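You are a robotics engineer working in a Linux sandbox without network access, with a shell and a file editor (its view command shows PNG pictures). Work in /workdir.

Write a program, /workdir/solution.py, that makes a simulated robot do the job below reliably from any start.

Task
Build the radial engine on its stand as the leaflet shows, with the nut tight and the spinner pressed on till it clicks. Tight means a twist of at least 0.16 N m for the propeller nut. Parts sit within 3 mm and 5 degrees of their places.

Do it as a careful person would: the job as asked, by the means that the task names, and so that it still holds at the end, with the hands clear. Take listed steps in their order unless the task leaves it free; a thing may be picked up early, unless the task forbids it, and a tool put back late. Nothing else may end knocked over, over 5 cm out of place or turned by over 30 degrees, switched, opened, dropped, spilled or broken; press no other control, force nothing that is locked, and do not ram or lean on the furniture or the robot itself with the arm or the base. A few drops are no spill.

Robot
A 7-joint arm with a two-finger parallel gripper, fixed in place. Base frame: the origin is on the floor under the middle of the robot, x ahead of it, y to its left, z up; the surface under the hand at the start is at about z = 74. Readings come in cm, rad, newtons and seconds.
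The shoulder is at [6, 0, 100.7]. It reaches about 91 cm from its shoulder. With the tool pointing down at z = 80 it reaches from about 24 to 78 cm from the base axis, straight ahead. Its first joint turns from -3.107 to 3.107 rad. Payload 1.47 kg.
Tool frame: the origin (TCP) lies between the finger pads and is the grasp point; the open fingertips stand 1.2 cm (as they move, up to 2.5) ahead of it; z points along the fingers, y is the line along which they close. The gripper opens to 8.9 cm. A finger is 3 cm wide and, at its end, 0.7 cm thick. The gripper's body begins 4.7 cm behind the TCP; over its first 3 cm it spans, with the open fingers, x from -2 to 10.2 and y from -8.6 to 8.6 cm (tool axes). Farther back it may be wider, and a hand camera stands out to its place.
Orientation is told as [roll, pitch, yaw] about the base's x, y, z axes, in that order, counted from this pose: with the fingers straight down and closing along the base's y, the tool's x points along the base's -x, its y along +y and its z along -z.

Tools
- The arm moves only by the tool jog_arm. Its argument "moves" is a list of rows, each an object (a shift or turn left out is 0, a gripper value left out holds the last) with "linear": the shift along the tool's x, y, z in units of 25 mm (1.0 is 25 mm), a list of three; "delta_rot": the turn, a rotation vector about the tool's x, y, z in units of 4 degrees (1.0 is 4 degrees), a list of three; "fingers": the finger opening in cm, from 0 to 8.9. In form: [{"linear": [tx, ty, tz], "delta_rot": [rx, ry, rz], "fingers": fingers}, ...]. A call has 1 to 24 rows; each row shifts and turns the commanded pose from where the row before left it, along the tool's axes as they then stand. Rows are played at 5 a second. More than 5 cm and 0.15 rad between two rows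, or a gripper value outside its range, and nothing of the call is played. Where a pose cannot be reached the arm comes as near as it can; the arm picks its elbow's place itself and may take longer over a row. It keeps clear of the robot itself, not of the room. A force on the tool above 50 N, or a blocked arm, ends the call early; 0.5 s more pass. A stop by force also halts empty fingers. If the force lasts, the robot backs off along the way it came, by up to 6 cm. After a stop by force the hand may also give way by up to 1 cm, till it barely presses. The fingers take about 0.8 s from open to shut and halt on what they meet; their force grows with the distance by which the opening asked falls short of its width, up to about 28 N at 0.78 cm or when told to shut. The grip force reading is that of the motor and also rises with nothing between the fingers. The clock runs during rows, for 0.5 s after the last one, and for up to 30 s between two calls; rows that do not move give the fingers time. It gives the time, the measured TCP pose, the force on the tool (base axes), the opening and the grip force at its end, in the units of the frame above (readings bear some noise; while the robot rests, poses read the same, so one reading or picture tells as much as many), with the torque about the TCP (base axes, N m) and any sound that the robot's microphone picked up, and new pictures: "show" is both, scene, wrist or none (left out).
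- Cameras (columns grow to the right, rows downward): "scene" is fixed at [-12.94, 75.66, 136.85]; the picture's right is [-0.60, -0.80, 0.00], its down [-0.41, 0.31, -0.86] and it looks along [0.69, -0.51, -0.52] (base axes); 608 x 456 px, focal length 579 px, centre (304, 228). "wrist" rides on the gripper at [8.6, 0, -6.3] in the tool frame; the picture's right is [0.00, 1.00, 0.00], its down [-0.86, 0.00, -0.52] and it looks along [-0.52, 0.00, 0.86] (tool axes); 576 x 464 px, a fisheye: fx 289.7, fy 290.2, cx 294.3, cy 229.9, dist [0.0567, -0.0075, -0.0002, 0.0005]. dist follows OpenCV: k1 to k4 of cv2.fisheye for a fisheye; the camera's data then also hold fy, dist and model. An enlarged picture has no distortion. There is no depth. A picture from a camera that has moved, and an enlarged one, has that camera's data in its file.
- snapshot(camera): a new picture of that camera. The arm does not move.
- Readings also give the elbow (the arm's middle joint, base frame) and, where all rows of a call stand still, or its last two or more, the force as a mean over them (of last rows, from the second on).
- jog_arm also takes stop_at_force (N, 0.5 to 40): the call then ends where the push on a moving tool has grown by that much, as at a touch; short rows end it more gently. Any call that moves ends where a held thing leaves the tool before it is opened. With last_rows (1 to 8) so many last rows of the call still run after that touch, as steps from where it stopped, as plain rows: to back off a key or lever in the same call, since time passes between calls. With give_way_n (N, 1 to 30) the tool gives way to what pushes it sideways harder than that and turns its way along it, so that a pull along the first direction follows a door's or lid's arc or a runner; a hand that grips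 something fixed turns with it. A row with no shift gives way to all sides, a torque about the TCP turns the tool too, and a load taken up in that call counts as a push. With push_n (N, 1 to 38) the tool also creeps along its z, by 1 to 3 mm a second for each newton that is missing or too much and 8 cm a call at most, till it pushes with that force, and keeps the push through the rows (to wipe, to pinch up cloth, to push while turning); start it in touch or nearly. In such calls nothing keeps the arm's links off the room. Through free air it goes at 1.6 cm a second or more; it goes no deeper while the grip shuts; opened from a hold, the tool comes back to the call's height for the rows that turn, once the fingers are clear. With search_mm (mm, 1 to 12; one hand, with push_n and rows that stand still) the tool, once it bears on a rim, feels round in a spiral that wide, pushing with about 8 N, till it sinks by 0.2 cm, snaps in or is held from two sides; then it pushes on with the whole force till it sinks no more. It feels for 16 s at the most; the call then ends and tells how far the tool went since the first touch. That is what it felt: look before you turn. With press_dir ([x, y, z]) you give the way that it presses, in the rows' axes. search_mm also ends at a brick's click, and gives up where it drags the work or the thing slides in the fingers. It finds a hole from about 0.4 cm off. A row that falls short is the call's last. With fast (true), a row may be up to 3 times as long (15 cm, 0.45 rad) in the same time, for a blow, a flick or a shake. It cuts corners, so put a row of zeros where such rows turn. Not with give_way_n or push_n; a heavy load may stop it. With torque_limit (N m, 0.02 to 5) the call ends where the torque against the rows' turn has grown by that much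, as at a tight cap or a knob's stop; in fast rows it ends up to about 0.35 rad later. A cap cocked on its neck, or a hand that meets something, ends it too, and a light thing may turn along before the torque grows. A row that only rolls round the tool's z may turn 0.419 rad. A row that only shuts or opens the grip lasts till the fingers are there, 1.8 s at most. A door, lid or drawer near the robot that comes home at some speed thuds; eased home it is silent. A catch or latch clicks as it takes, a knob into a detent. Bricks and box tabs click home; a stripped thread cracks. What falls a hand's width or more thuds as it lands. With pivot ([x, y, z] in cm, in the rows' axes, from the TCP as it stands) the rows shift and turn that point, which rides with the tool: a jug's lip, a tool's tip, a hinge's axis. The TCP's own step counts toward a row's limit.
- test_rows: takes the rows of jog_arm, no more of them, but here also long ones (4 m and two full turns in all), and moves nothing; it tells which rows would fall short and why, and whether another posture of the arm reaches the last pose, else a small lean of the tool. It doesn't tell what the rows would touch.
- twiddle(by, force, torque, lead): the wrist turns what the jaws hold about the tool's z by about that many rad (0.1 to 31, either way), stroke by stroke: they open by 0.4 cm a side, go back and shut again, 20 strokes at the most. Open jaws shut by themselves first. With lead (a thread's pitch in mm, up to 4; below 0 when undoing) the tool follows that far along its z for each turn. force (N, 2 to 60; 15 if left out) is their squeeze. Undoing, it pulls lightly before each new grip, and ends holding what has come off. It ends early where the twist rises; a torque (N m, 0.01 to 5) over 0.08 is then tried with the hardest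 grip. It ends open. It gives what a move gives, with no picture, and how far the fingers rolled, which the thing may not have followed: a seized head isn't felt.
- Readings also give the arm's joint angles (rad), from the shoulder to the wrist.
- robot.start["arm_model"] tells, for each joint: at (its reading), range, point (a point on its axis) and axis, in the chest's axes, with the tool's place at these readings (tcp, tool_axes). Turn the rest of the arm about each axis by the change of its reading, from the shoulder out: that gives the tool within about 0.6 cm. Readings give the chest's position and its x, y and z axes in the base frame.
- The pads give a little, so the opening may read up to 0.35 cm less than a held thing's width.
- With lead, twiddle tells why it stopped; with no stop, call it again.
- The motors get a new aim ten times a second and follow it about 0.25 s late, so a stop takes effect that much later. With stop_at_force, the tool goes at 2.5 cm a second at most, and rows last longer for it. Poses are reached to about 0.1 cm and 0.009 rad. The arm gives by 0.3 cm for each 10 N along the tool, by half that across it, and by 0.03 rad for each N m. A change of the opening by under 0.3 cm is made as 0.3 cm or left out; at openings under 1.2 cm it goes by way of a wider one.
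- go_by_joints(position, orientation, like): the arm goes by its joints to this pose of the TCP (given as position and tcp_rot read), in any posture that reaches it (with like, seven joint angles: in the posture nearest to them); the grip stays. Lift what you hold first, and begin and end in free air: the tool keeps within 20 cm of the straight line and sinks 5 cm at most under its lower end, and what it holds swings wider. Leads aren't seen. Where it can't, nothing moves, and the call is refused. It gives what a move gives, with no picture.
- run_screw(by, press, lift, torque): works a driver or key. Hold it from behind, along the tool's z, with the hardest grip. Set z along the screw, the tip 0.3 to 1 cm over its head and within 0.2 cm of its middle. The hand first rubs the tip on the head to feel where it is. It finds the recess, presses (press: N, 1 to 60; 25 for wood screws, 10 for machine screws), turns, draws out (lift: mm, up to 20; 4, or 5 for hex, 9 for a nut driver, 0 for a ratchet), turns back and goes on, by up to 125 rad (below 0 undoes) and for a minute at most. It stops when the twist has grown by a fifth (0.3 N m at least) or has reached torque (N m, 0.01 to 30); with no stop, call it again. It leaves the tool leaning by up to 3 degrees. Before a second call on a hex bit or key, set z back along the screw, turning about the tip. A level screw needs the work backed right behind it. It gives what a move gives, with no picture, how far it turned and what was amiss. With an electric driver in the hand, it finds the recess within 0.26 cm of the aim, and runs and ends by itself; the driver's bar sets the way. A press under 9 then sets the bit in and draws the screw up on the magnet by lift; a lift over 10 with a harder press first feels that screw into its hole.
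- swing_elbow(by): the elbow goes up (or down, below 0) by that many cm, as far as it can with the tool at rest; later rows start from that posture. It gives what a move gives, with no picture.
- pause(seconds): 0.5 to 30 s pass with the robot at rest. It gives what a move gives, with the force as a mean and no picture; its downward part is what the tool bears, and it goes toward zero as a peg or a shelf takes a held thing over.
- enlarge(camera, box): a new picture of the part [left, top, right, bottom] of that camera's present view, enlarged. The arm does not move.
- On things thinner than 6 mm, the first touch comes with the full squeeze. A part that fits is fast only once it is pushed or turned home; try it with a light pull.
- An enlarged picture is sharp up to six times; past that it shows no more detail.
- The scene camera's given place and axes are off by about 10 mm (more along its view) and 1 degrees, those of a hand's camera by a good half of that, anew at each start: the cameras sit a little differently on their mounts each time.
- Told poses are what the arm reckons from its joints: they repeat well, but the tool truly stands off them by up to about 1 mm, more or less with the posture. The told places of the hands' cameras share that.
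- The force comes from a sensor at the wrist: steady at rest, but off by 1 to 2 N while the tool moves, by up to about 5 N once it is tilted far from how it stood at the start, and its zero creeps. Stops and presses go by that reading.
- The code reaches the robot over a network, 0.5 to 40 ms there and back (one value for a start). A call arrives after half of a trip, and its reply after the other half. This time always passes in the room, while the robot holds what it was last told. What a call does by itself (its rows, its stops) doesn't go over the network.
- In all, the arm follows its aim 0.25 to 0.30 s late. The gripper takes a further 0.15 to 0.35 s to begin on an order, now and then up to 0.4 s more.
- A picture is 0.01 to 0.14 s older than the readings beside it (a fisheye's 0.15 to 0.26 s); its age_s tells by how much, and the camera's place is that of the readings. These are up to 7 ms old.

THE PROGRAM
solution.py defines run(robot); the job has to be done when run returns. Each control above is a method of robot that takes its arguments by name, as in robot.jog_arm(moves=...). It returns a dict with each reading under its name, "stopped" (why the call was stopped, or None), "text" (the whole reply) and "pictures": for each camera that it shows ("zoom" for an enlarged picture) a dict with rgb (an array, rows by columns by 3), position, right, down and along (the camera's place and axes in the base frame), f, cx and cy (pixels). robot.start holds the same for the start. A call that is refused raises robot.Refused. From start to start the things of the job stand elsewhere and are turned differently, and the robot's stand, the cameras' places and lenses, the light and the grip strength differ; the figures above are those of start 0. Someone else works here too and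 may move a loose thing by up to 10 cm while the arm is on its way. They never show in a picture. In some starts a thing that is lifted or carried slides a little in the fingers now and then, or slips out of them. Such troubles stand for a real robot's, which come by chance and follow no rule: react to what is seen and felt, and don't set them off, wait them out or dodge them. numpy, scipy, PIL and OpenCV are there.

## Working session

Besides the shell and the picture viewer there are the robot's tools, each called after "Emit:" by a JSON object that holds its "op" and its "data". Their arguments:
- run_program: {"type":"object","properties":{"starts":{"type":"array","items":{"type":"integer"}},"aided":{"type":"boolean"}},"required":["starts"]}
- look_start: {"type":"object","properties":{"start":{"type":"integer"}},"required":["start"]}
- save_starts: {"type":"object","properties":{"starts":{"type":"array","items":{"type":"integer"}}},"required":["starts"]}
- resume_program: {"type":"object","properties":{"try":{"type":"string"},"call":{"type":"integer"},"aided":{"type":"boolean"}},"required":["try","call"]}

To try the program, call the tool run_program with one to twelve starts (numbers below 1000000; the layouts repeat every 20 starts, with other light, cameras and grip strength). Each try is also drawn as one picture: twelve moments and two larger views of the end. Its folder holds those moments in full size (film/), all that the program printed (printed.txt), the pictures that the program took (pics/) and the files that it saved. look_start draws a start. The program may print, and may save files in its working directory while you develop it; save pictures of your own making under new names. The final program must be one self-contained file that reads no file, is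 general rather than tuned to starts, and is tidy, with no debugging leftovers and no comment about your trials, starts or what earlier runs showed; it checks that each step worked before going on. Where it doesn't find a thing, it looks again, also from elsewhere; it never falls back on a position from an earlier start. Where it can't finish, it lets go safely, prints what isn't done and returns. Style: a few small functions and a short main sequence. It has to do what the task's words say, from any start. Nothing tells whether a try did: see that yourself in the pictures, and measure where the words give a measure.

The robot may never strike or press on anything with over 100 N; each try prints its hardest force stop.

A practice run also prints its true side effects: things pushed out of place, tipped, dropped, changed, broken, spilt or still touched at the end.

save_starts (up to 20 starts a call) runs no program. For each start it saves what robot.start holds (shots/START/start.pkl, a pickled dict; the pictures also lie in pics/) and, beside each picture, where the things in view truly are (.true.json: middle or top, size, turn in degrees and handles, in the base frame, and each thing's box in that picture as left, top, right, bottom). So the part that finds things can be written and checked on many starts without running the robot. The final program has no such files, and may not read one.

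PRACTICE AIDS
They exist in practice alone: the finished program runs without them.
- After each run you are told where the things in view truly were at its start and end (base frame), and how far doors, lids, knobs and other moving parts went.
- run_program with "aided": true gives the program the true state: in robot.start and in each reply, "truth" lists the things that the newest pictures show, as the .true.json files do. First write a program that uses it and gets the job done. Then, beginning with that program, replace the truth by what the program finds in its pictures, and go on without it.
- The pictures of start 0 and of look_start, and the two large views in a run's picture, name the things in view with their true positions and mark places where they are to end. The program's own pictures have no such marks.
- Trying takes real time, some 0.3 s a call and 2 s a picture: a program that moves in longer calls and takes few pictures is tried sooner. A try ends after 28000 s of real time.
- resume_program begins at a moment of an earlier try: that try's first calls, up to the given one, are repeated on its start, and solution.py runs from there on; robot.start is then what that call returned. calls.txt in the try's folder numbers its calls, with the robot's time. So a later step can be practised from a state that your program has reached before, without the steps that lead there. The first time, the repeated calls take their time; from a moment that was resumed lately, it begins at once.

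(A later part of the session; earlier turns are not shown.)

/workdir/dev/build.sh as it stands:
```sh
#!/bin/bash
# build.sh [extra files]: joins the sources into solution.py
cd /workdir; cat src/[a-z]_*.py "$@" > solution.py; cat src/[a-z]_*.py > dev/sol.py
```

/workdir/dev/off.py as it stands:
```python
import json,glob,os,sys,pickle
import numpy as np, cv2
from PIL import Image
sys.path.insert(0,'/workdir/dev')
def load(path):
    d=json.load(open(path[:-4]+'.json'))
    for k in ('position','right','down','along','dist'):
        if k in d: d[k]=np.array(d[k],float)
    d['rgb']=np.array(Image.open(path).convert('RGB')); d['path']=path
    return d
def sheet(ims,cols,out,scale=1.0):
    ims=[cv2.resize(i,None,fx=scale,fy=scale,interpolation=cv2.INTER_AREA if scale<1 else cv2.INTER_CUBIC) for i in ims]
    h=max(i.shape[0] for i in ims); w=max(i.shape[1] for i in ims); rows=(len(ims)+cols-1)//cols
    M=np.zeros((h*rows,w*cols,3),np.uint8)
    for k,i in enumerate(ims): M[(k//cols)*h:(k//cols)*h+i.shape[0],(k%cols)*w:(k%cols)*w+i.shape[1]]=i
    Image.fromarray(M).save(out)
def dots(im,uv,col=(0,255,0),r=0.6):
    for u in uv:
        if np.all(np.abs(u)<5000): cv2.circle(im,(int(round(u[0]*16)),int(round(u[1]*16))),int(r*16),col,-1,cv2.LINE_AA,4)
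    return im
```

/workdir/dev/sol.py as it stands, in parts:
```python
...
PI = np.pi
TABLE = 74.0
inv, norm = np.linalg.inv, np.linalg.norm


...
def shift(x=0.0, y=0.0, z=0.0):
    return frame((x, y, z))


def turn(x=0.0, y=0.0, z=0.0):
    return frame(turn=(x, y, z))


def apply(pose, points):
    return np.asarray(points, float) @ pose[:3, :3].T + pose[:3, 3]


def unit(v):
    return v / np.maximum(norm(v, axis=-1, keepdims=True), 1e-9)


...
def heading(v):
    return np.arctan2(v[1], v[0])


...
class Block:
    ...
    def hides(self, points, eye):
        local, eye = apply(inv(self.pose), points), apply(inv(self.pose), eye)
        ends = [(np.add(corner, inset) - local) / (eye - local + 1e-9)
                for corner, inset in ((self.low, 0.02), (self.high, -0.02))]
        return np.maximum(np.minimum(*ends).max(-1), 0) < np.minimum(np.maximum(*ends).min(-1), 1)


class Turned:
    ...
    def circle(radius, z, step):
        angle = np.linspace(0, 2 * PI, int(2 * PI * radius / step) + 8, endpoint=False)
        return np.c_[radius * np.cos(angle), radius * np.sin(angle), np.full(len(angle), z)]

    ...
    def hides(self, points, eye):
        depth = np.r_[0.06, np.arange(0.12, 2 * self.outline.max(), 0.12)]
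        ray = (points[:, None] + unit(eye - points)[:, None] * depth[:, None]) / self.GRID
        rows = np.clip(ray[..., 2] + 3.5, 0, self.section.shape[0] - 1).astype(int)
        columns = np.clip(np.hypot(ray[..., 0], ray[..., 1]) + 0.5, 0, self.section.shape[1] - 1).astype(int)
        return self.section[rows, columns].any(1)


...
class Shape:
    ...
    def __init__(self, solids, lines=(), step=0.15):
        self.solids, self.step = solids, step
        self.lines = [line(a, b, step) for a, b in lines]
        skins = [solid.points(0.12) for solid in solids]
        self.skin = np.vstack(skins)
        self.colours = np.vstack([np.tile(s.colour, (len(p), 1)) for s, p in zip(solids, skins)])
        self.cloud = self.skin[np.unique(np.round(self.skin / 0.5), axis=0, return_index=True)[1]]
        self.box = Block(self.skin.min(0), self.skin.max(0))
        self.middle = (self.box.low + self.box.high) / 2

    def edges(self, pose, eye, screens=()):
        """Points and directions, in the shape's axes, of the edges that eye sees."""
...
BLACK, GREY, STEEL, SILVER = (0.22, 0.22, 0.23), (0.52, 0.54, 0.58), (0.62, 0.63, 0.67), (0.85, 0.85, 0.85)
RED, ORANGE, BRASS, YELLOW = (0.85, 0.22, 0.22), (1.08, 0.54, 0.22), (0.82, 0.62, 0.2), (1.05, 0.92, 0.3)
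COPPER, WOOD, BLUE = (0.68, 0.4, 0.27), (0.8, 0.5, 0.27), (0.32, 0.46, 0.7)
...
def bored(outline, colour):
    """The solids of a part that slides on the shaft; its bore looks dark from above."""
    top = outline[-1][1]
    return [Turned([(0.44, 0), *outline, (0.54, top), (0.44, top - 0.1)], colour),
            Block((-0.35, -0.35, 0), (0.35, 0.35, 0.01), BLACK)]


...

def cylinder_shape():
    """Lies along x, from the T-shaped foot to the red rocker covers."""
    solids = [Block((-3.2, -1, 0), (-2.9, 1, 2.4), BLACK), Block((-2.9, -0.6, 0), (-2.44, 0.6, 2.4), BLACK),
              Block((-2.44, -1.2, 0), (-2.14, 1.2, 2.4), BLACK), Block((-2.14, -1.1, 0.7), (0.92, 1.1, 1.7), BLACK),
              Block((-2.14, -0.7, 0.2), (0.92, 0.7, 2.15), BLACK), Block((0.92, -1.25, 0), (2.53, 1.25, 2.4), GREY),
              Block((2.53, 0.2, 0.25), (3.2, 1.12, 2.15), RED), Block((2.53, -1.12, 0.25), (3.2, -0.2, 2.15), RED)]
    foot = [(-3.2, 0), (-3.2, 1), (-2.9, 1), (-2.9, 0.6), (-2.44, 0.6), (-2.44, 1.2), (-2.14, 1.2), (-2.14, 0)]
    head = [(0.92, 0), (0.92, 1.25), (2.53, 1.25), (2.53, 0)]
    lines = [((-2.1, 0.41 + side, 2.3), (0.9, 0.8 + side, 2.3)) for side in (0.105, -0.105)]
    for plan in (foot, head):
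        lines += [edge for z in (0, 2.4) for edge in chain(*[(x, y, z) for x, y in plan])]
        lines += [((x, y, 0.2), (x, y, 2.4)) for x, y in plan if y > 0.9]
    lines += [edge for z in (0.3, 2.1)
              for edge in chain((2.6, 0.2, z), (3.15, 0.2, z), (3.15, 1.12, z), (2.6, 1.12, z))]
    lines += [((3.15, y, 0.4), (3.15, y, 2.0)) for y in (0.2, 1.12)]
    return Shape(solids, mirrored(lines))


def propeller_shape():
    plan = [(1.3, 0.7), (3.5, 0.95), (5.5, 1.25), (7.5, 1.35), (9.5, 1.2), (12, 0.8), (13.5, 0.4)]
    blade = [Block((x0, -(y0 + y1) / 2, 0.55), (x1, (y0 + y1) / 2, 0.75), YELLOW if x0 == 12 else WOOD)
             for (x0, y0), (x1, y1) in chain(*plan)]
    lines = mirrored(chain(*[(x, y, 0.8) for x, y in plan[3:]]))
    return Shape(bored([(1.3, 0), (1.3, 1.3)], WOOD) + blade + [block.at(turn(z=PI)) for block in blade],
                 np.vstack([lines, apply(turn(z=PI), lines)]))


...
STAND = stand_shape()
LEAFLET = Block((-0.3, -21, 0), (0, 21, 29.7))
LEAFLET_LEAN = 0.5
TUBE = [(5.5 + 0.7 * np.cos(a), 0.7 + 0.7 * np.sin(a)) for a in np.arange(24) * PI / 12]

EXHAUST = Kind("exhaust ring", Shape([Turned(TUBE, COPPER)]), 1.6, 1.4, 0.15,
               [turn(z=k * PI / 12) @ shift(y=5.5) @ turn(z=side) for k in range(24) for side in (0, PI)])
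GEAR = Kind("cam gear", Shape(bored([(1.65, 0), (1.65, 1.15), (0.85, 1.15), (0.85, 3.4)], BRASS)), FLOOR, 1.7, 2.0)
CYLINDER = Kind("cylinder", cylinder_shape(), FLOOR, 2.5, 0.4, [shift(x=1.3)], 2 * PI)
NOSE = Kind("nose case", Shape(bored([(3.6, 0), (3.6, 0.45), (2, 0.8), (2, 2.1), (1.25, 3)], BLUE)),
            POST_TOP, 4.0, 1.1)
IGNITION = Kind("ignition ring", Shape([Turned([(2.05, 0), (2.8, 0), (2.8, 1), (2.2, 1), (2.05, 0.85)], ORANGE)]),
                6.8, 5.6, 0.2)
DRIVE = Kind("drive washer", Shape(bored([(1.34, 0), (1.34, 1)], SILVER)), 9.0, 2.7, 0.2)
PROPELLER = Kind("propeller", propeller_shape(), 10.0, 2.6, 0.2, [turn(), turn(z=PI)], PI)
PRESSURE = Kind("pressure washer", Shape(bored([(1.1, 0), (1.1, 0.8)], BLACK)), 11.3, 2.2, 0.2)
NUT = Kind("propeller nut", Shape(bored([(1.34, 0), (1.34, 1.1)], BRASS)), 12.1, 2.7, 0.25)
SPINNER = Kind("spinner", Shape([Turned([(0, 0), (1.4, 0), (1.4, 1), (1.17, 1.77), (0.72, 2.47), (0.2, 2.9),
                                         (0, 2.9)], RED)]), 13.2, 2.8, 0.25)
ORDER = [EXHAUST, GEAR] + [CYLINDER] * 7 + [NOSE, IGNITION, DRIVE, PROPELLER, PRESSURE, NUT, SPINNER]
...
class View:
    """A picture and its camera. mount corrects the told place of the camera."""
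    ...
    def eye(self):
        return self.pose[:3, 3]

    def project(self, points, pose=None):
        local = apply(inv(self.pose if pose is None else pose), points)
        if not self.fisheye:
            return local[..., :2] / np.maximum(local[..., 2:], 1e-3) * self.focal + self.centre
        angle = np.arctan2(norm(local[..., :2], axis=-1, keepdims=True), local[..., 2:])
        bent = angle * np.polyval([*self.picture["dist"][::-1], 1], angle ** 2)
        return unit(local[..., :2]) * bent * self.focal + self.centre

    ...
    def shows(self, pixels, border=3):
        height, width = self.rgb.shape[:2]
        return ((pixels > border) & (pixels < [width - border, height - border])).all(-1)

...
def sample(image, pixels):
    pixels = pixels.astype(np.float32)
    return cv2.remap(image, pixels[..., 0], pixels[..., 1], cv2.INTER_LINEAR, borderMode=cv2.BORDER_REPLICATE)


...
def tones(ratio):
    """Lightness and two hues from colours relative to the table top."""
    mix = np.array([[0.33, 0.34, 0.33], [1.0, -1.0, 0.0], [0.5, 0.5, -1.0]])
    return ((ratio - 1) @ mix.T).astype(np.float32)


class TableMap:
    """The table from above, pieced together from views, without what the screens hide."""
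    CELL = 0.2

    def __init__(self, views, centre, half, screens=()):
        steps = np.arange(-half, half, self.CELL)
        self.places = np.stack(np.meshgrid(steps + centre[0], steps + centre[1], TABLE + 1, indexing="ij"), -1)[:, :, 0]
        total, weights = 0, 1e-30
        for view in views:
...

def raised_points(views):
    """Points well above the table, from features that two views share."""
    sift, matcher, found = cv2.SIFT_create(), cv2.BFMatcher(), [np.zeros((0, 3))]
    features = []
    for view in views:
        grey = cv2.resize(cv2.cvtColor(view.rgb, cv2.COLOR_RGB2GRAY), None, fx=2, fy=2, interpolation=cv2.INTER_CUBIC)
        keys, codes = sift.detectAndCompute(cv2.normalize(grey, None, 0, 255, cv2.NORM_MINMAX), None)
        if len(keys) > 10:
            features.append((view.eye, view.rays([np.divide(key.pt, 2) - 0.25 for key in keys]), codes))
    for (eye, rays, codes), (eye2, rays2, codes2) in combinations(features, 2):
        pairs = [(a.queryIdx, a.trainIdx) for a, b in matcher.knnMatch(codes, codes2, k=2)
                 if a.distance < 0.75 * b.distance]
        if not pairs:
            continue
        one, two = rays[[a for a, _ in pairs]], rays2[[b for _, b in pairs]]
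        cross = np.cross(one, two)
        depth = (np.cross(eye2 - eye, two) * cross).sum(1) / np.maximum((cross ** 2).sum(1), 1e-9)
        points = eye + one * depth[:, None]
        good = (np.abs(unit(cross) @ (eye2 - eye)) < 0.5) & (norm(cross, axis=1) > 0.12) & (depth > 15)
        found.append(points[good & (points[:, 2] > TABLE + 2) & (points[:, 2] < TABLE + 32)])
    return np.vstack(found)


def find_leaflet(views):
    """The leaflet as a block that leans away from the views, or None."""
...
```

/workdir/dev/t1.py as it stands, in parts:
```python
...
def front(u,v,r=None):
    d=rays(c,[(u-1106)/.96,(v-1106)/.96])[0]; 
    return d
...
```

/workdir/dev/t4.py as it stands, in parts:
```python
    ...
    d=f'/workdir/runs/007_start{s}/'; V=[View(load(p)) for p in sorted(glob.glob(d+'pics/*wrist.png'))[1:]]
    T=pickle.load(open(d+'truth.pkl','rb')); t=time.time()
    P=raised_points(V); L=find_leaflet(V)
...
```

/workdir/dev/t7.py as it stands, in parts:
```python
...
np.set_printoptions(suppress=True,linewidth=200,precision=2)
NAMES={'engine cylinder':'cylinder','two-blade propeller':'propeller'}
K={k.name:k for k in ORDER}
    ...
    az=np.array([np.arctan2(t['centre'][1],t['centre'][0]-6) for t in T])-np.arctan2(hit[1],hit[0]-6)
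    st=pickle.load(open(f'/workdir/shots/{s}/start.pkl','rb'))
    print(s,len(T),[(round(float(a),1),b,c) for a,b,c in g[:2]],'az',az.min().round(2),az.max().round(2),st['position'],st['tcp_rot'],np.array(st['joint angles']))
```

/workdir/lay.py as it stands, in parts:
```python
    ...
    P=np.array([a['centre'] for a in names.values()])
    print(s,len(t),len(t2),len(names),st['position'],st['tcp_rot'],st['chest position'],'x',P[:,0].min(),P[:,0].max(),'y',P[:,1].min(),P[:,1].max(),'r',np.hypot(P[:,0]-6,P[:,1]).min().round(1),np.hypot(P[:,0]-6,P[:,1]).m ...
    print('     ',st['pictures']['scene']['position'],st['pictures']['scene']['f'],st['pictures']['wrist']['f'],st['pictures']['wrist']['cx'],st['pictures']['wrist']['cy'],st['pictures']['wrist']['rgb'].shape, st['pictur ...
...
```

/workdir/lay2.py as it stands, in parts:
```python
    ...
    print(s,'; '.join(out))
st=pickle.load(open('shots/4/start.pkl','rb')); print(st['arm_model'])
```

View /workdir/v/a.png

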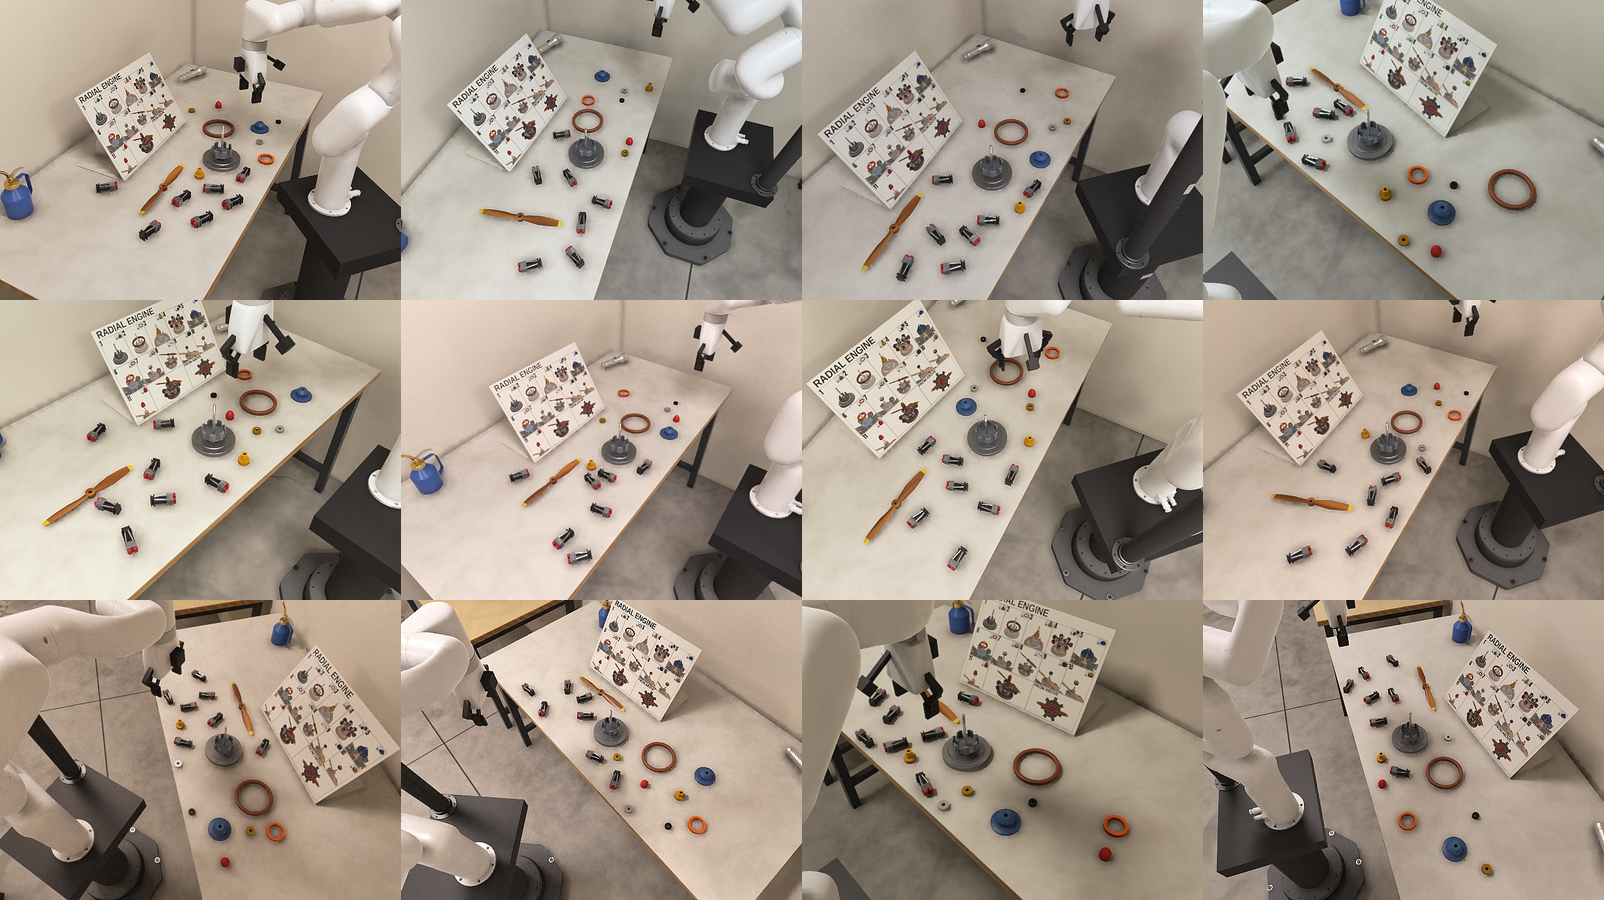

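```bash
cd /workdir; cat > dev/t8.py <<'E'
from off import *
import time
from sol import *
ims=[]
for s in range(20,30):
    d=f'/workdir/runs/007_start{s}/'; V=[View(load(p)) for p in sorted(glob.glob(d+'pics/*wrist.png'))[1:]]
    L=find_leaflet(V); c=np.mean([v.eye for v in V],0)
    steps=np.arange(-70,70,0.2); places=np.stack(np.meshgrid(steps + c[0], steps + c[1], TABLE , indexing="ij"), -1)[:, :, 0]
    total,weights=0,1e-30
    for view in V:
        pixels = view.project(places); image = sample(view.rgb, pixels)
        usable = view.shows(pixels)&(pixels[..., 1] < view.centre[1] + 40) & (norm(pixels - view.centre, axis=-1) < 300)&~L.hides(places, view.eye)
        slant = norm(places[..., :2] - view.eye[:2], axis=-1) / (view.eye[2] - TABLE)
        weight = (usable * np.exp(-6 * slant ** 2))[..., None]
        total,weights=total+weight*image,weights+weight
    ims.append((total/weights).astype(np.uint8)[::-1,::-1])
sheet(ims,4,'/workdir/v/a.png',0.6)
E
cd dev; python t8.py
```

```text
(no output)
```

View /workdir/v/a.png

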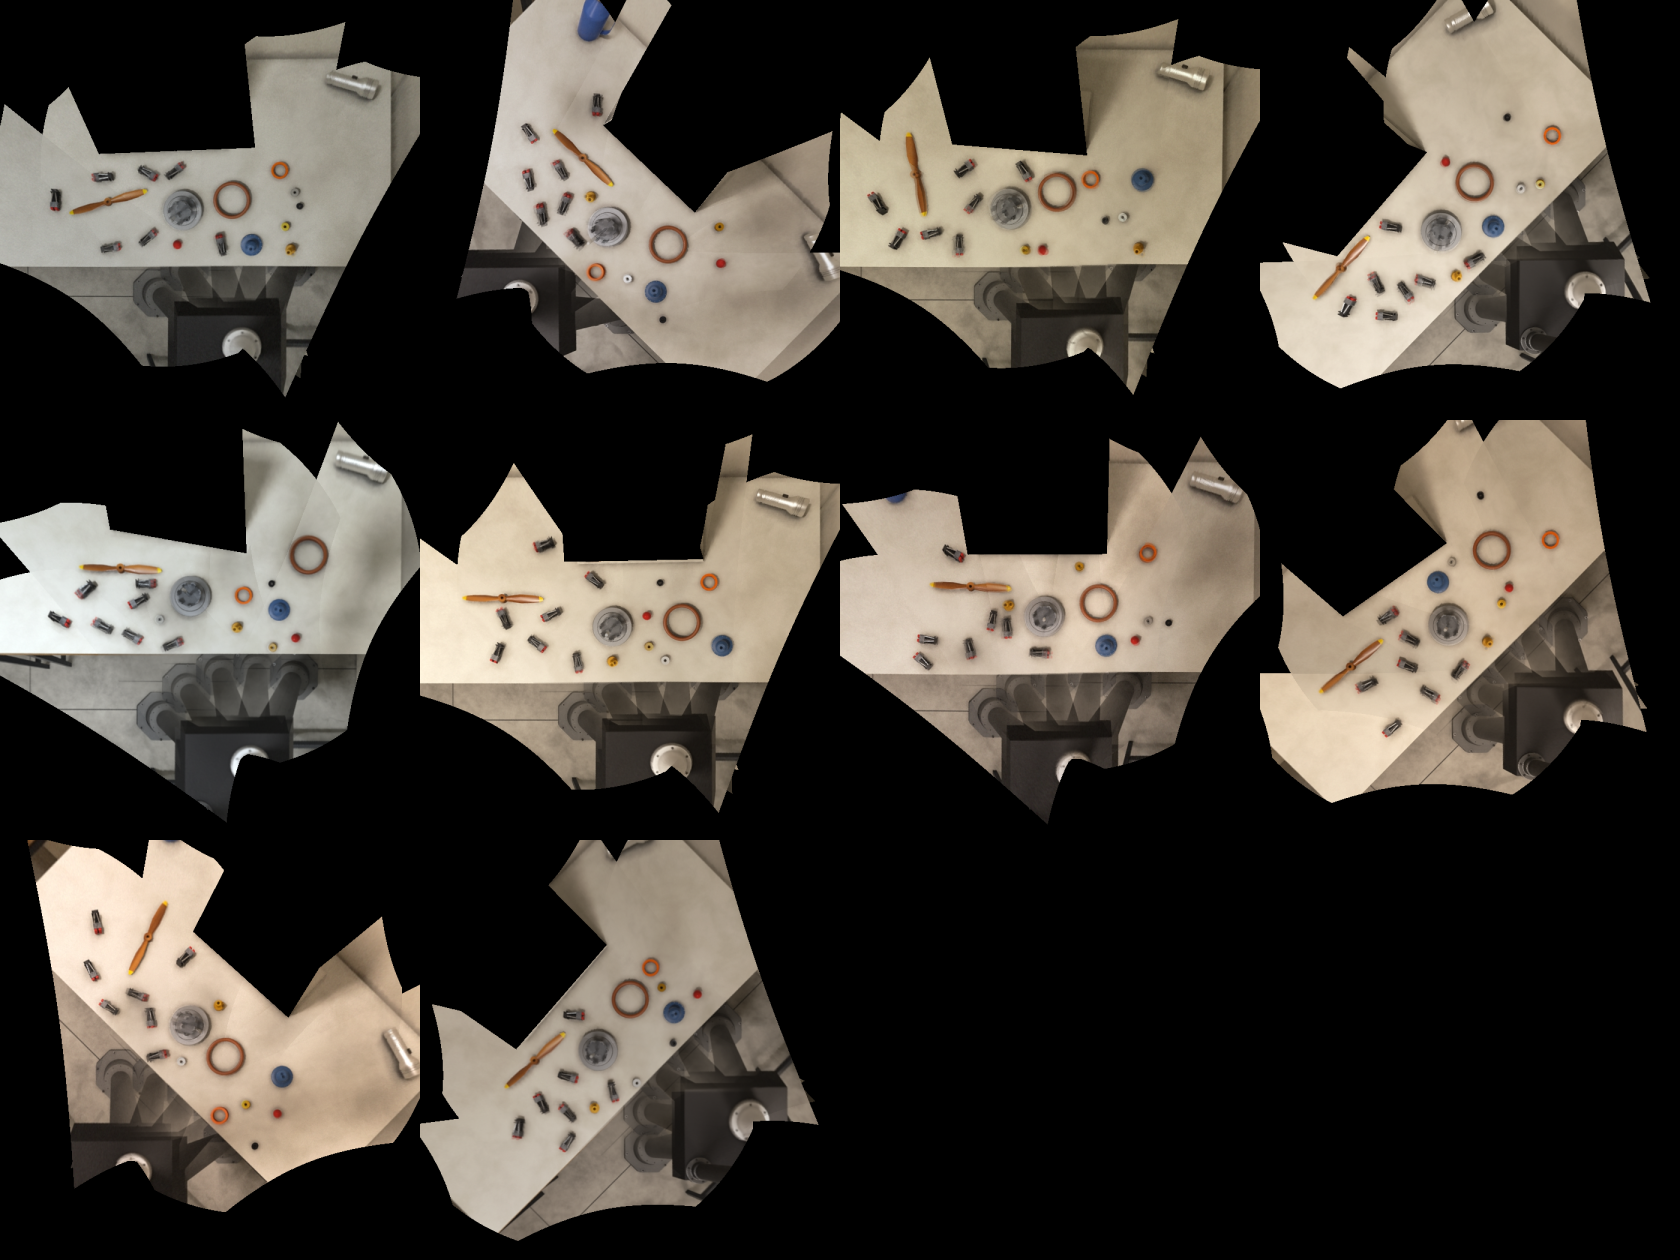

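```bash
cd /workdir; python - <<'E'
import pickle
for s in range(0,20,3):
    st=pickle.load(open(f'shots/{s}/start.pkl','rb')); print(st['chest position'],st['arm_model']['joints'][1] if 'joints' in st['arm_model'] else st['arm_model'].keys())
import re
s=open('src/c_vision.py').read()
a=s.index('class TableMap:'); b=s.index('def raised_points')
new='''def grid(pose, xs, ys):
    return apply(pose, np.stack(np.meshgrid(xs, ys, 0, indexing="ij"), -1)[:, :, 0])


def stitch(views, places, screens, treat):
    """The treated views, laid over the places; each place is taken from the steepest view of it."""
    total, weights = 0, 1e-30
    for view in views:
        pixels = view.project(places)
        usable = view.shows(pixels) & (pixels[..., 1] < view.centre[1] + 40)
        usable &= norm(pixels - view.centre, axis=-1) < 300
        for screen in screens:
            usable &= ~screen.hides(places, view.eye)
        slant = norm(places[..., :2] - view.eye[:2], axis=-1) / (view.eye[2] - TABLE)
        weight = (usable * np.exp(-6 * slant ** 2))[..., None]
        total, weights = total + weight * treat(sample(view.rgb, pixels)), weights + weight
    return (total / weights).astype(np.float32)


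def find_front(views):
    """The table's front edge, as a pose whose x points onto the table."""
    middle = np.mean([view.eye for view in views], 0)
    places = grid(shift(middle[0], middle[1], TABLE), *[np.arange(-60, 60, 0.4)] * 2)
    light = np.log(stitch(views, places, [], lambda image: image).mean(2) + 1)
    slopes = np.stack(np.gradient(np.where(light > 0, light, np.nan)), -1)
    steep = norm(slopes, axis=-1) > 0.04
    points, brighter, best = places[steep][:, :2], unit(slopes[steep]), (0, None)
    for yaw in heading(middle) + np.arange(-1.4, 1.4, 0.005):
        inward = np.array([np.cos(yaw), np.sin(yaw)])
        counts, depths = np.histogram(points[brighter @ inward > 0.9] @ inward, np.arange(0, middle[:2] @ inward, 0.4))
        counts = counts[1:] + counts[:-1]
        if len(counts) and counts.max() > best[0]:
            best = counts.max(), turn(z=yaw) @ shift(depths[counts.argmax() + 1], np.cross([*inward, 0], middle)[2], TABLE)
    return best[1] if best[0] > 100 else None


class TableMap:
    """The table from above, without what the screens hide."""
    CELL = 0.2

    def __init__(self, views, front, screens=()):
        self.front = front
        self.places = grid(front @ shift(z=1), np.arange(0.6, 62, self.CELL), np.arange(-70, 70, self.CELL))
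        self.tones = stitch(views, self.places, screens, self.against_table)
        self.open = norm(self.places[..., :2] - SHOULDER[:2], axis=-1) < 92

    @staticmethod
    def against_table(image):
        coarse = cv2.resize(image, None, fx=0.25, fy=0.25, interpolation=cv2.INTER_AREA)
        return tones((image + 8.0) / (cv2.resize(cv2.medianBlur(coarse, 29), image.shape[1::-1]) + 8.0))

    def likeness(self, shape, pose):
        """For each cell, how much it looks like the shape lying there in that pose (up to 1)."""
        points = apply(pose, shape.skin)
        order = np.argsort(points[:, 2])
        cells = np.round(points[order, :2] / self.CELL).astype(int)
        half = np.abs(cells).max() + 6
        template, window = np.zeros((2 * half + 1,) * 2 + (3,), np.float32), np.zeros((2 * half + 1,) * 2, np.float32)
        template[tuple((cells + half).T)], window[tuple((cells + half).T)] = tones(shape.colours[order]), 1
        template = cv2.GaussianBlur(template, (0, 0), 0.8)
        window = cv2.dilate(window, cv2.getStructuringElement(cv2.MORPH_ELLIPSE, (11, 11)))
        common = cv2.filter2D(self.tones[..., 0], -1, template[..., 0], borderType=cv2.BORDER_CONSTANT)
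        for k in (1, 2):
            common += cv2.filter2D(self.tones[..., k], -1, template[..., k], borderType=cv2.BORDER_CONSTANT)
        energy = cv2.filter2D((self.tones ** 2).sum(2), -1, window, borderType=cv2.BORDER_CONSTANT)
        return 2 * common / (energy + (template ** 2).sum())

    def wipe(self, points, margin=1.0):
        """Takes a known thing off the map."""
        near = (norm(self.places - points.mean(0), axis=-1) < 20)
        near[near] = cKDTree(points[:, :2]).query(self.places[near][:, :2])[0] < margin
        self.tones[near], self.open[near] = 0, False

    def find(self, shape, period, count=1, avoid=()):
        """The likeliest (likeness, pose) of a shape that looks the same after each period of turn."""
        yaws = np.arange(0, period, 0.7 / shape.box.high[0]) if period else [0.0]
        scores = np.array([self.likeness(shape, turn(z=yaw)) for yaw in yaws])
        best, found = scores.max(0), []
        for place in avoid:
            best[norm(self.places[..., :2] - place[:2], axis=-1) < 2] = 0
        for _ in range(count):
            cell = np.unravel_index((best * self.open).argmax(), best.shape)
            pose = shift(*self.places[cell][:2], TABLE) @ turn(z=heading(self.front[:, 0]) + yaws[scores[:, *cell].argmax()])
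            found.append((best[cell], pose))
            self.wipe(apply(pose, shape.cloud))
        return found


'''
open('src/c_vision.py','w').write(s[:a]+new+s[b:])
s=open('src/a_base.py').read()
s=s.replace("TABLE = 74.0\n","TABLE = 74.0\nSHOULDER = np.array([6.0, 0.0, 100.7])\n")
open('src/a_base.py','w').write(s)
s=open('src/b_shapes.py').read()
s=s.replace("LEAFLET_LEAN = 0.5\n","LEAFLET_LEAN = 0.51\n")
open('src/b_shapes.py','w').write(s)
E
bash dev/build.sh; cat > dev/t5.py <<'E'
from off import *
import time
from sol import *
np.set_printoptions(suppress=True,linewidth=200,precision=2)
NAMES={'cylinder':'engine cylinder','propeller':'two-blade propeller'}
ims=[]; cols={}
mix=np.array([[0.33, 0.34, 0.33], [1.0, -1.0, 0.0], [0.5, 0.5, -1.0]])
KINDS=[EXHAUST,PROPELLER,NOSE,IGNITION,CYLINDER,SPINNER,PRESSURE,GEAR,NUT,DRIVE]
for s in range(20,30):
    d=f'/workdir/runs/007_start{s}/'; V=[View(load(p)) for p in sorted(glob.glob(d+'pics/*wrist.png'))[1:]]
    T=pickle.load(open(d+'truth.pkl','rb'))
    L=find_leaflet(V); t=time.time()
    F=find_front(V)
    M=TableMap(V,F,[L]); t1=time.time()-t; raw=M.tones@np.linalg.inv(mix).T+1
    out=[]
    f=M.find(STAND,0); st=f[0]
    for k in KINDS:
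        tr=[x for x in T if x['name']==NAMES.get(k.name,k.name)]
        f=M.find(k.shape,k.period,len(tr)+(k is DRIVE))
        o=''
        for sc,p in f:
            dd=[np.hypot(*(p[:2,3]-x['centre'][:2])) for x in tr]; i=int(np.argmin(dd))
            if dd[i]<2: 
                o+=f' {sc:.2f}'
                if k in (NOSE,SPINNER,PRESSURE,GEAR,NUT,DRIVE):
                    rr=norm(M.places[...,:2]-p[:2,3],axis=-1); cols.setdefault(k.name,[]).append(np.median(raw[(rr>0.6)&(rr<k.shape.box.high[0]-0.2)],0))
            else:
                dd=[np.hypot(*(p[:2,3]-x['centre'][:2])) for x in T]; i=int(np.argmin(dd))
                o+=f" [{sc:.2f} {T[i]['name'][:11] if dd[i]<4 else '?'}]"
        out.append(f'{k.name[:4]}'+o)
    print(s,round(t1,1),round(time.time()-t,1),'front',np.degrees(heading(F[:,0])).round(1),'stand',st[0].round(2),apply(inv(F),st[1][:3,3]),' '.join(out))
    ims.append(np.clip((M.tones@np.linalg.inv(mix).T+1)*200,0,255).astype(np.uint8)[::-1,::-1])
for k,v in cols.items(): print(k,np.mean(v,0),np.std(v,0))
sheet(ims[:6],2,'/workdir/v/a.png')
E
cd dev; python t5.py
```

```text
[-0.01, 0.0, 100.69] dict_keys(['at', 'range', 'point', 'axis', 'slides', 'tcp', 'tool_axes'])
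[0.01, 0.0, 100.71] dict_keys(['at', 'range', 'point', 'axis', 'slides', 'tcp', 'tool_axes'])
[-0.01, 0.02, 100.71] dict_keys(['at', 'range', 'point', 'axis', 'slides', 'tcp', 'tool_axes'])
[0.0, 0.0, 100.7] dict_keys(['at', 'range', 'point', 'axis', 'slides', 'tcp', 'tool_axes'])
[0.01, -0.0, 100.69] dict_keys(['at', 'range', 'point', 'axis', 'slides', 'tcp', 'tool_axes'])
[0.0, 0.01, 100.69] dict_keys(['at', 'range', 'point', 'axis', 'slides', 'tcp', 'tool_axes'])
[-0.01, -0.01, 100.69] dict_keys(['at', 'range', 'point', 'axis', 'slides', 'tcp', 'tool_axes'])
20 0.5 5.1 front 0.3 stand 0.92 [19.4  7.8  0. ] exha 0.92 prop 0.94 nose 0.95 igni 0.91 cyli 0.92 0.91 0.90 0.86 0.85 0.84 0.84 spin 0.94 pres 0.95 cam  0.88 prop 0.88 driv [0.69 engine cyli] [0.65 ?]
21 0.5 5.2 front -45.0 stand 0.85 [20.4  0.   0. ] exha 0.94 prop 0.94 nose 0.96 igni 0.87 cyli 0.91 0.87 0.87 0.87 0.85 0.84 0.84 spin 0.96 pres 0.96 cam  0.92 prop 0.95 driv [0.64 ?] [0.63 engine cyli]
22 0.5 5.0 front 0.6 stand 0.93 [20.2 12.4  0. ] exha 0.91 prop 0.88 nose 0.96 igni 0.90 cyli 0.90 0.89 0.87 0.86 0.85 0.84 0.80 spin 0.92 pres 0.94 cam  [0.92 propeller n] prop [0.78 cam gear] driv [0.73 cam gear] [0.70 engine cyli]
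23 0.4 4.8 front 45.2 stand 0.93 [20.4 11.2  0. ] exha 0.92 prop 0.86 nose 0.96 igni 0.89 cyli 0.90 0.89 0.88 0.88 0.87 0.84 0.82 spin 0.95 pres 0.94 cam  0.94 prop 0.79 driv [0.66 engine cyli] [0.65 engine cyli]
24 0.4 4.7 front -0.1 stand 0.93 [19.8  5.4  0. ] exha 0.90 prop 0.89 nose 0.97 igni 0.93 cyli 0.92 0.90 0.90 0.90 0.87 0.86 0.84 spin 0.94 pres 0.98 cam  0.92 prop 0.84 driv 0.82 [0.69 ?]
25 0.4 4.6 front 0.3 stand 0.91 [19.6  4.4  0. ] exha 0.90 prop 0.88 nose 0.95 igni 0.90 cyli 0.91 0.91 0.87 0.86 0.85 0.84 0.83 spin 0.93 pres 0.95 cam  0.90 prop 0.81 driv [0.65 ?] [0.65 ?]
26 0.4 4.6 front 0.6 stand 0.91 [19.8  0.8  0. ] exha 0.94 prop 0.91 nose 0.96 igni 0.86 cyli 0.90 0.88 0.88 0.87 0.87 0.85 0.83 spin 0.94 pres 0.98 cam  [0.92 propeller n] prop [0.84 cam gear] driv [0.72 ignition ri] [0.69 engine cyli]
27 0.4 4.7 front 45.0 stand 0.93 [20.2  2.8 -0. ] exha 0.92 prop 0.88 nose 0.98 igni 0.92 cyli 0.89 0.89 0.89 0.88 0.87 0.86 0.85 spin 0.92 pres 0.94 cam  0.90 prop 0.90 driv 0.78 [0.68 engine cyli]
28 0.4 4.7 front -44.6 stand 0.92 [20.2  9.8  0. ] exha 0.93 prop 0.93 nose 0.97 igni 0.90 cyli 0.90 0.90 0.88 0.88 0.87 0.87 0.85 spin 0.93 pres 0.97 cam  0.92 prop 0.93 driv [0.69 engine cyli] [0.65 ?]
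29 0.4 4.7 front 45.6 stand 0.94 [19.8  6.4  0. ] exha 0.92 prop 0.88 nose 0.95 igni 0.91 cyli 0.92 0.91 0.90 0.90 0.88 0.88 0.86 spin 0.91 pres 0.91 cam  0.93 prop 0.94 driv [0.67 ?] [0.67 ?]
nose case [0.35 0.46 0.66] [0.02 0.02 0.02]
spinner [0.77 0.24 0.22] [0.03 0.01 0.01]
pressure washer [0.25 0.25 0.26] [0.09 0.09 0.1 ]
cam gear [0.85 0.65 0.26] [0.05 0.05 0.04]
propeller nut [0.93 0.8  0.36] [0.08 0.12 0.16]
drive washer [0.87 0.88 0.89] [0.04 0.05 0.05]
```

```bash
cd /workdir; cat > dev/t9.py <<'E'
from off import *
from sol import *
ims=[];im2=[]
mix=np.array([[0.33, 0.34, 0.33], [1.0, -1.0, 0.0], [0.5, 0.5, -1.0]])
D={}
for s in range(20,30):
    d=f'/workdir/runs/007_start{s}/'; V=[View(load(p)) for p in sorted(glob.glob(d+'pics/*wrist.png'))[1:]]
    T=pickle.load(open(d+'truth.pkl','rb'))
    L=find_leaflet(V); F=find_front(V); M=TableMap(V,F,[L]); raw=M.tones@np.linalg.inv(mix).T+1
    D[s]=(L,F)
    for n,o in (('drive washer',0),('propeller nut',1),('cam gear',2),('pressure washer',3)):
        c=[x for x in T if x['name']==n][0]['centre']; i,j=np.unravel_index(norm(M.places[...,:2]-c[:2],axis=-1).argmin(),M.open.shape)
        ims.append((o,s,np.clip(raw[max(0,i-16):i+17,j-16:j+17]*200,0,255).astype(np.uint8)))
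pickle.dump(D,open('lf.pkl','wb'))
sheet([i for _,_,i in sorted(ims,key=lambda a:a[:2])],10,'/workdir/v/a.png',4.5)
E
cd dev; python t9.py
```

```text
(no output)
```

View /workdir/v/a.png

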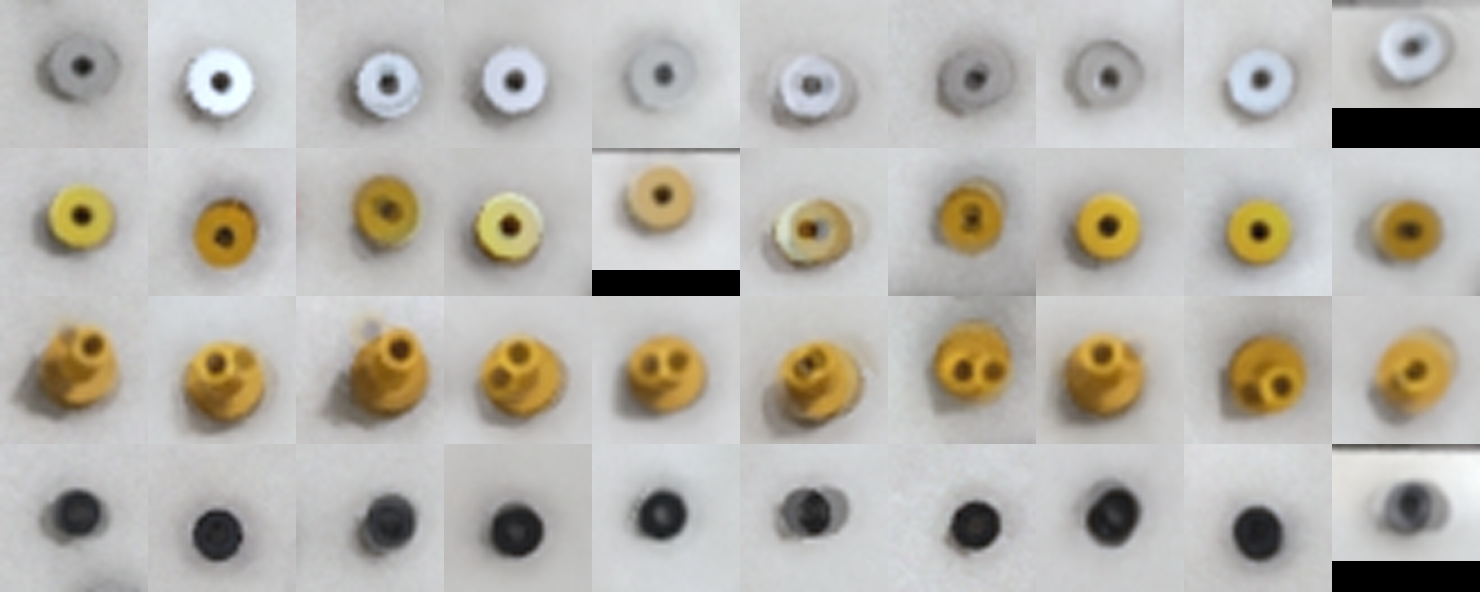

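```bash
cd /workdir; python - <<'E'
s=open('src/c_vision.py').read()
a=s.index('    def wipe(self'); b=s.index('def raised_points')
new='''    def bores(self):
        """For each cell, how much darker it is than all round it."""
        light = cv2.GaussianBlur(self.tones[..., 0], (0, 0), 0.8)
        ring = cv2.circle(np.zeros((9, 9), np.uint8), (4, 4), 4, 1)
        return 4 * (cv2.erode(light, ring) - light)

    def wipe(self, points, margin=1.0):
        """Takes a known thing off the map."""
        near = (norm(self.places - points.mean(0), axis=-1) < 25)
        near[near] = cKDTree(points[:, :2]).query(self.places[near][:, :2])[0] < margin
        self.tones[near], self.open[near] = 0, False

    def find(self, shape, period=0, count=1, avoid=()):
        """The likeliest (likeness, pose) of a shape that looks the same after each period of turn."""
        yaws = np.arange(0, period, 0.7 / shape.box.high[0]) if period else [0.0]
        scores = np.array([self.bores() if shape.pale else self.likeness(shape, turn(z=yaw)) for yaw in yaws])
        best, found = scores.max(0), []
        for place in avoid:
            best[norm(self.places[..., :2] - place[:2], axis=-1) < 2] = 0
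        for _ in range(count):
            cell = np.unravel_index((best * self.open).argmax(), best.shape)
            yaw = heading(self.front[:, 0]) + yaws[scores[:, *cell].argmax()]
            if best[cell] > 0.55:
                found.append((best[cell], shift(*self.places[cell][:2], TABLE) @ turn(z=yaw)))
                self.wipe(apply(found[-1][1], shape.cloud))
        return found


'''
open('src/c_vision.py','w').write(s[:a]+new+s[b:])
s=open('src/b_shapes.py').read()
s=s.replace("        self.middle = (self.box.low + self.box.high) / 2\n","        self.middle = (self.box.low + self.box.high) / 2\n        self.pale = self.colours.mean() > 0.75\n")
s=s.replace("RED, ORANGE, BRASS, YELLOW = (0.85, 0.22, 0.22), (1.08, 0.54, 0.22), (0.82, 0.62, 0.2), (1.05, 0.92, 0.3)","RED, ORANGE, BRASS, YELLOW = (0.8, 0.23, 0.22), (1.08, 0.54, 0.22), (0.85, 0.64, 0.25), (1.0, 0.85, 0.3)")
s=s.replace("bored([(1.34, 0), (1.34, 1.1)], BRASS)","bored([(1.34, 0), (1.34, 1.1)], YELLOW)")
open('src/b_shapes.py','w').write(s)
E
bash dev/build.sh; cd dev; python -c "
from sol import *
print([(k.name,k.shape.colours.mean().round(2)) for k in set(ORDER)])"; sed -i 's/L=find_leaflet(V); t=time.time()/L=pickle.load(open("lf.pkl","rb"))[s][0]; t=time.time()/' t5.py; python t5.py | cut -c1-14,140-260
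```

```text
[('pressure washer', np.float64(0.22)), ('spinner', np.float64(0.42)), ('cylinder', np.float64(0.33)), ('exhaust ring', np.float64(0.45)), ('ignition ring', np.float64(0.61)), ('propeller', np.float64(0.53)), ('propeller nut', np.float64(0.69)), ('drive washer', np.float64(0.82)), ('cam gear', np.float64(0.57)), ('nose case', np.float64(0.49))]
20 0.5 5.1 fropres 0.95 cam  0.87 prop 0.89 driv 1.70 [0.66 engine cyli]
21 0.5 5.1 fro6 pres 0.96 cam  [0.92 propeller n] prop [0.78 cam gear] driv 2.83 [0.70 engine cyli]
22 0.5 5.2 fropres 0.94 cam  [0.92 propeller n] prop [0.73 cam gear] driv 2.23 [1.00 engine cyli]
23 0.5 5.2 fro pres 0.94 cam  0.93 prop 0.77 driv 2.14 [0.65 engine cyli]
24 0.5 5.0 fro pres 0.98 cam  0.92 prop 0.82 driv 1.45 [0.66 engine cyli]
25 0.5 5.2 fropres 0.95 cam  0.89 prop 0.76 driv [1.44 ?] [1.31 ?]
26 0.5 5.2 fropres 0.98 cam  [0.92 propeller n] prop [0.80 cam gear] driv 1.32
27 0.5 5.1 fro pres 0.94 cam  0.90 prop 0.90 driv 1.54
28 0.5 5.2 fro3 pres 0.97 cam  0.91 prop 0.94 driv 2.05 [0.57 engine cyli]
29 0.5 5.2 fro pres 0.91 cam  0.94 prop 0.88 driv 1.20
nose case [0.3
spinner [0.77 
pressure washe
cam gear [0.85
propeller nut 
drive washer [
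```

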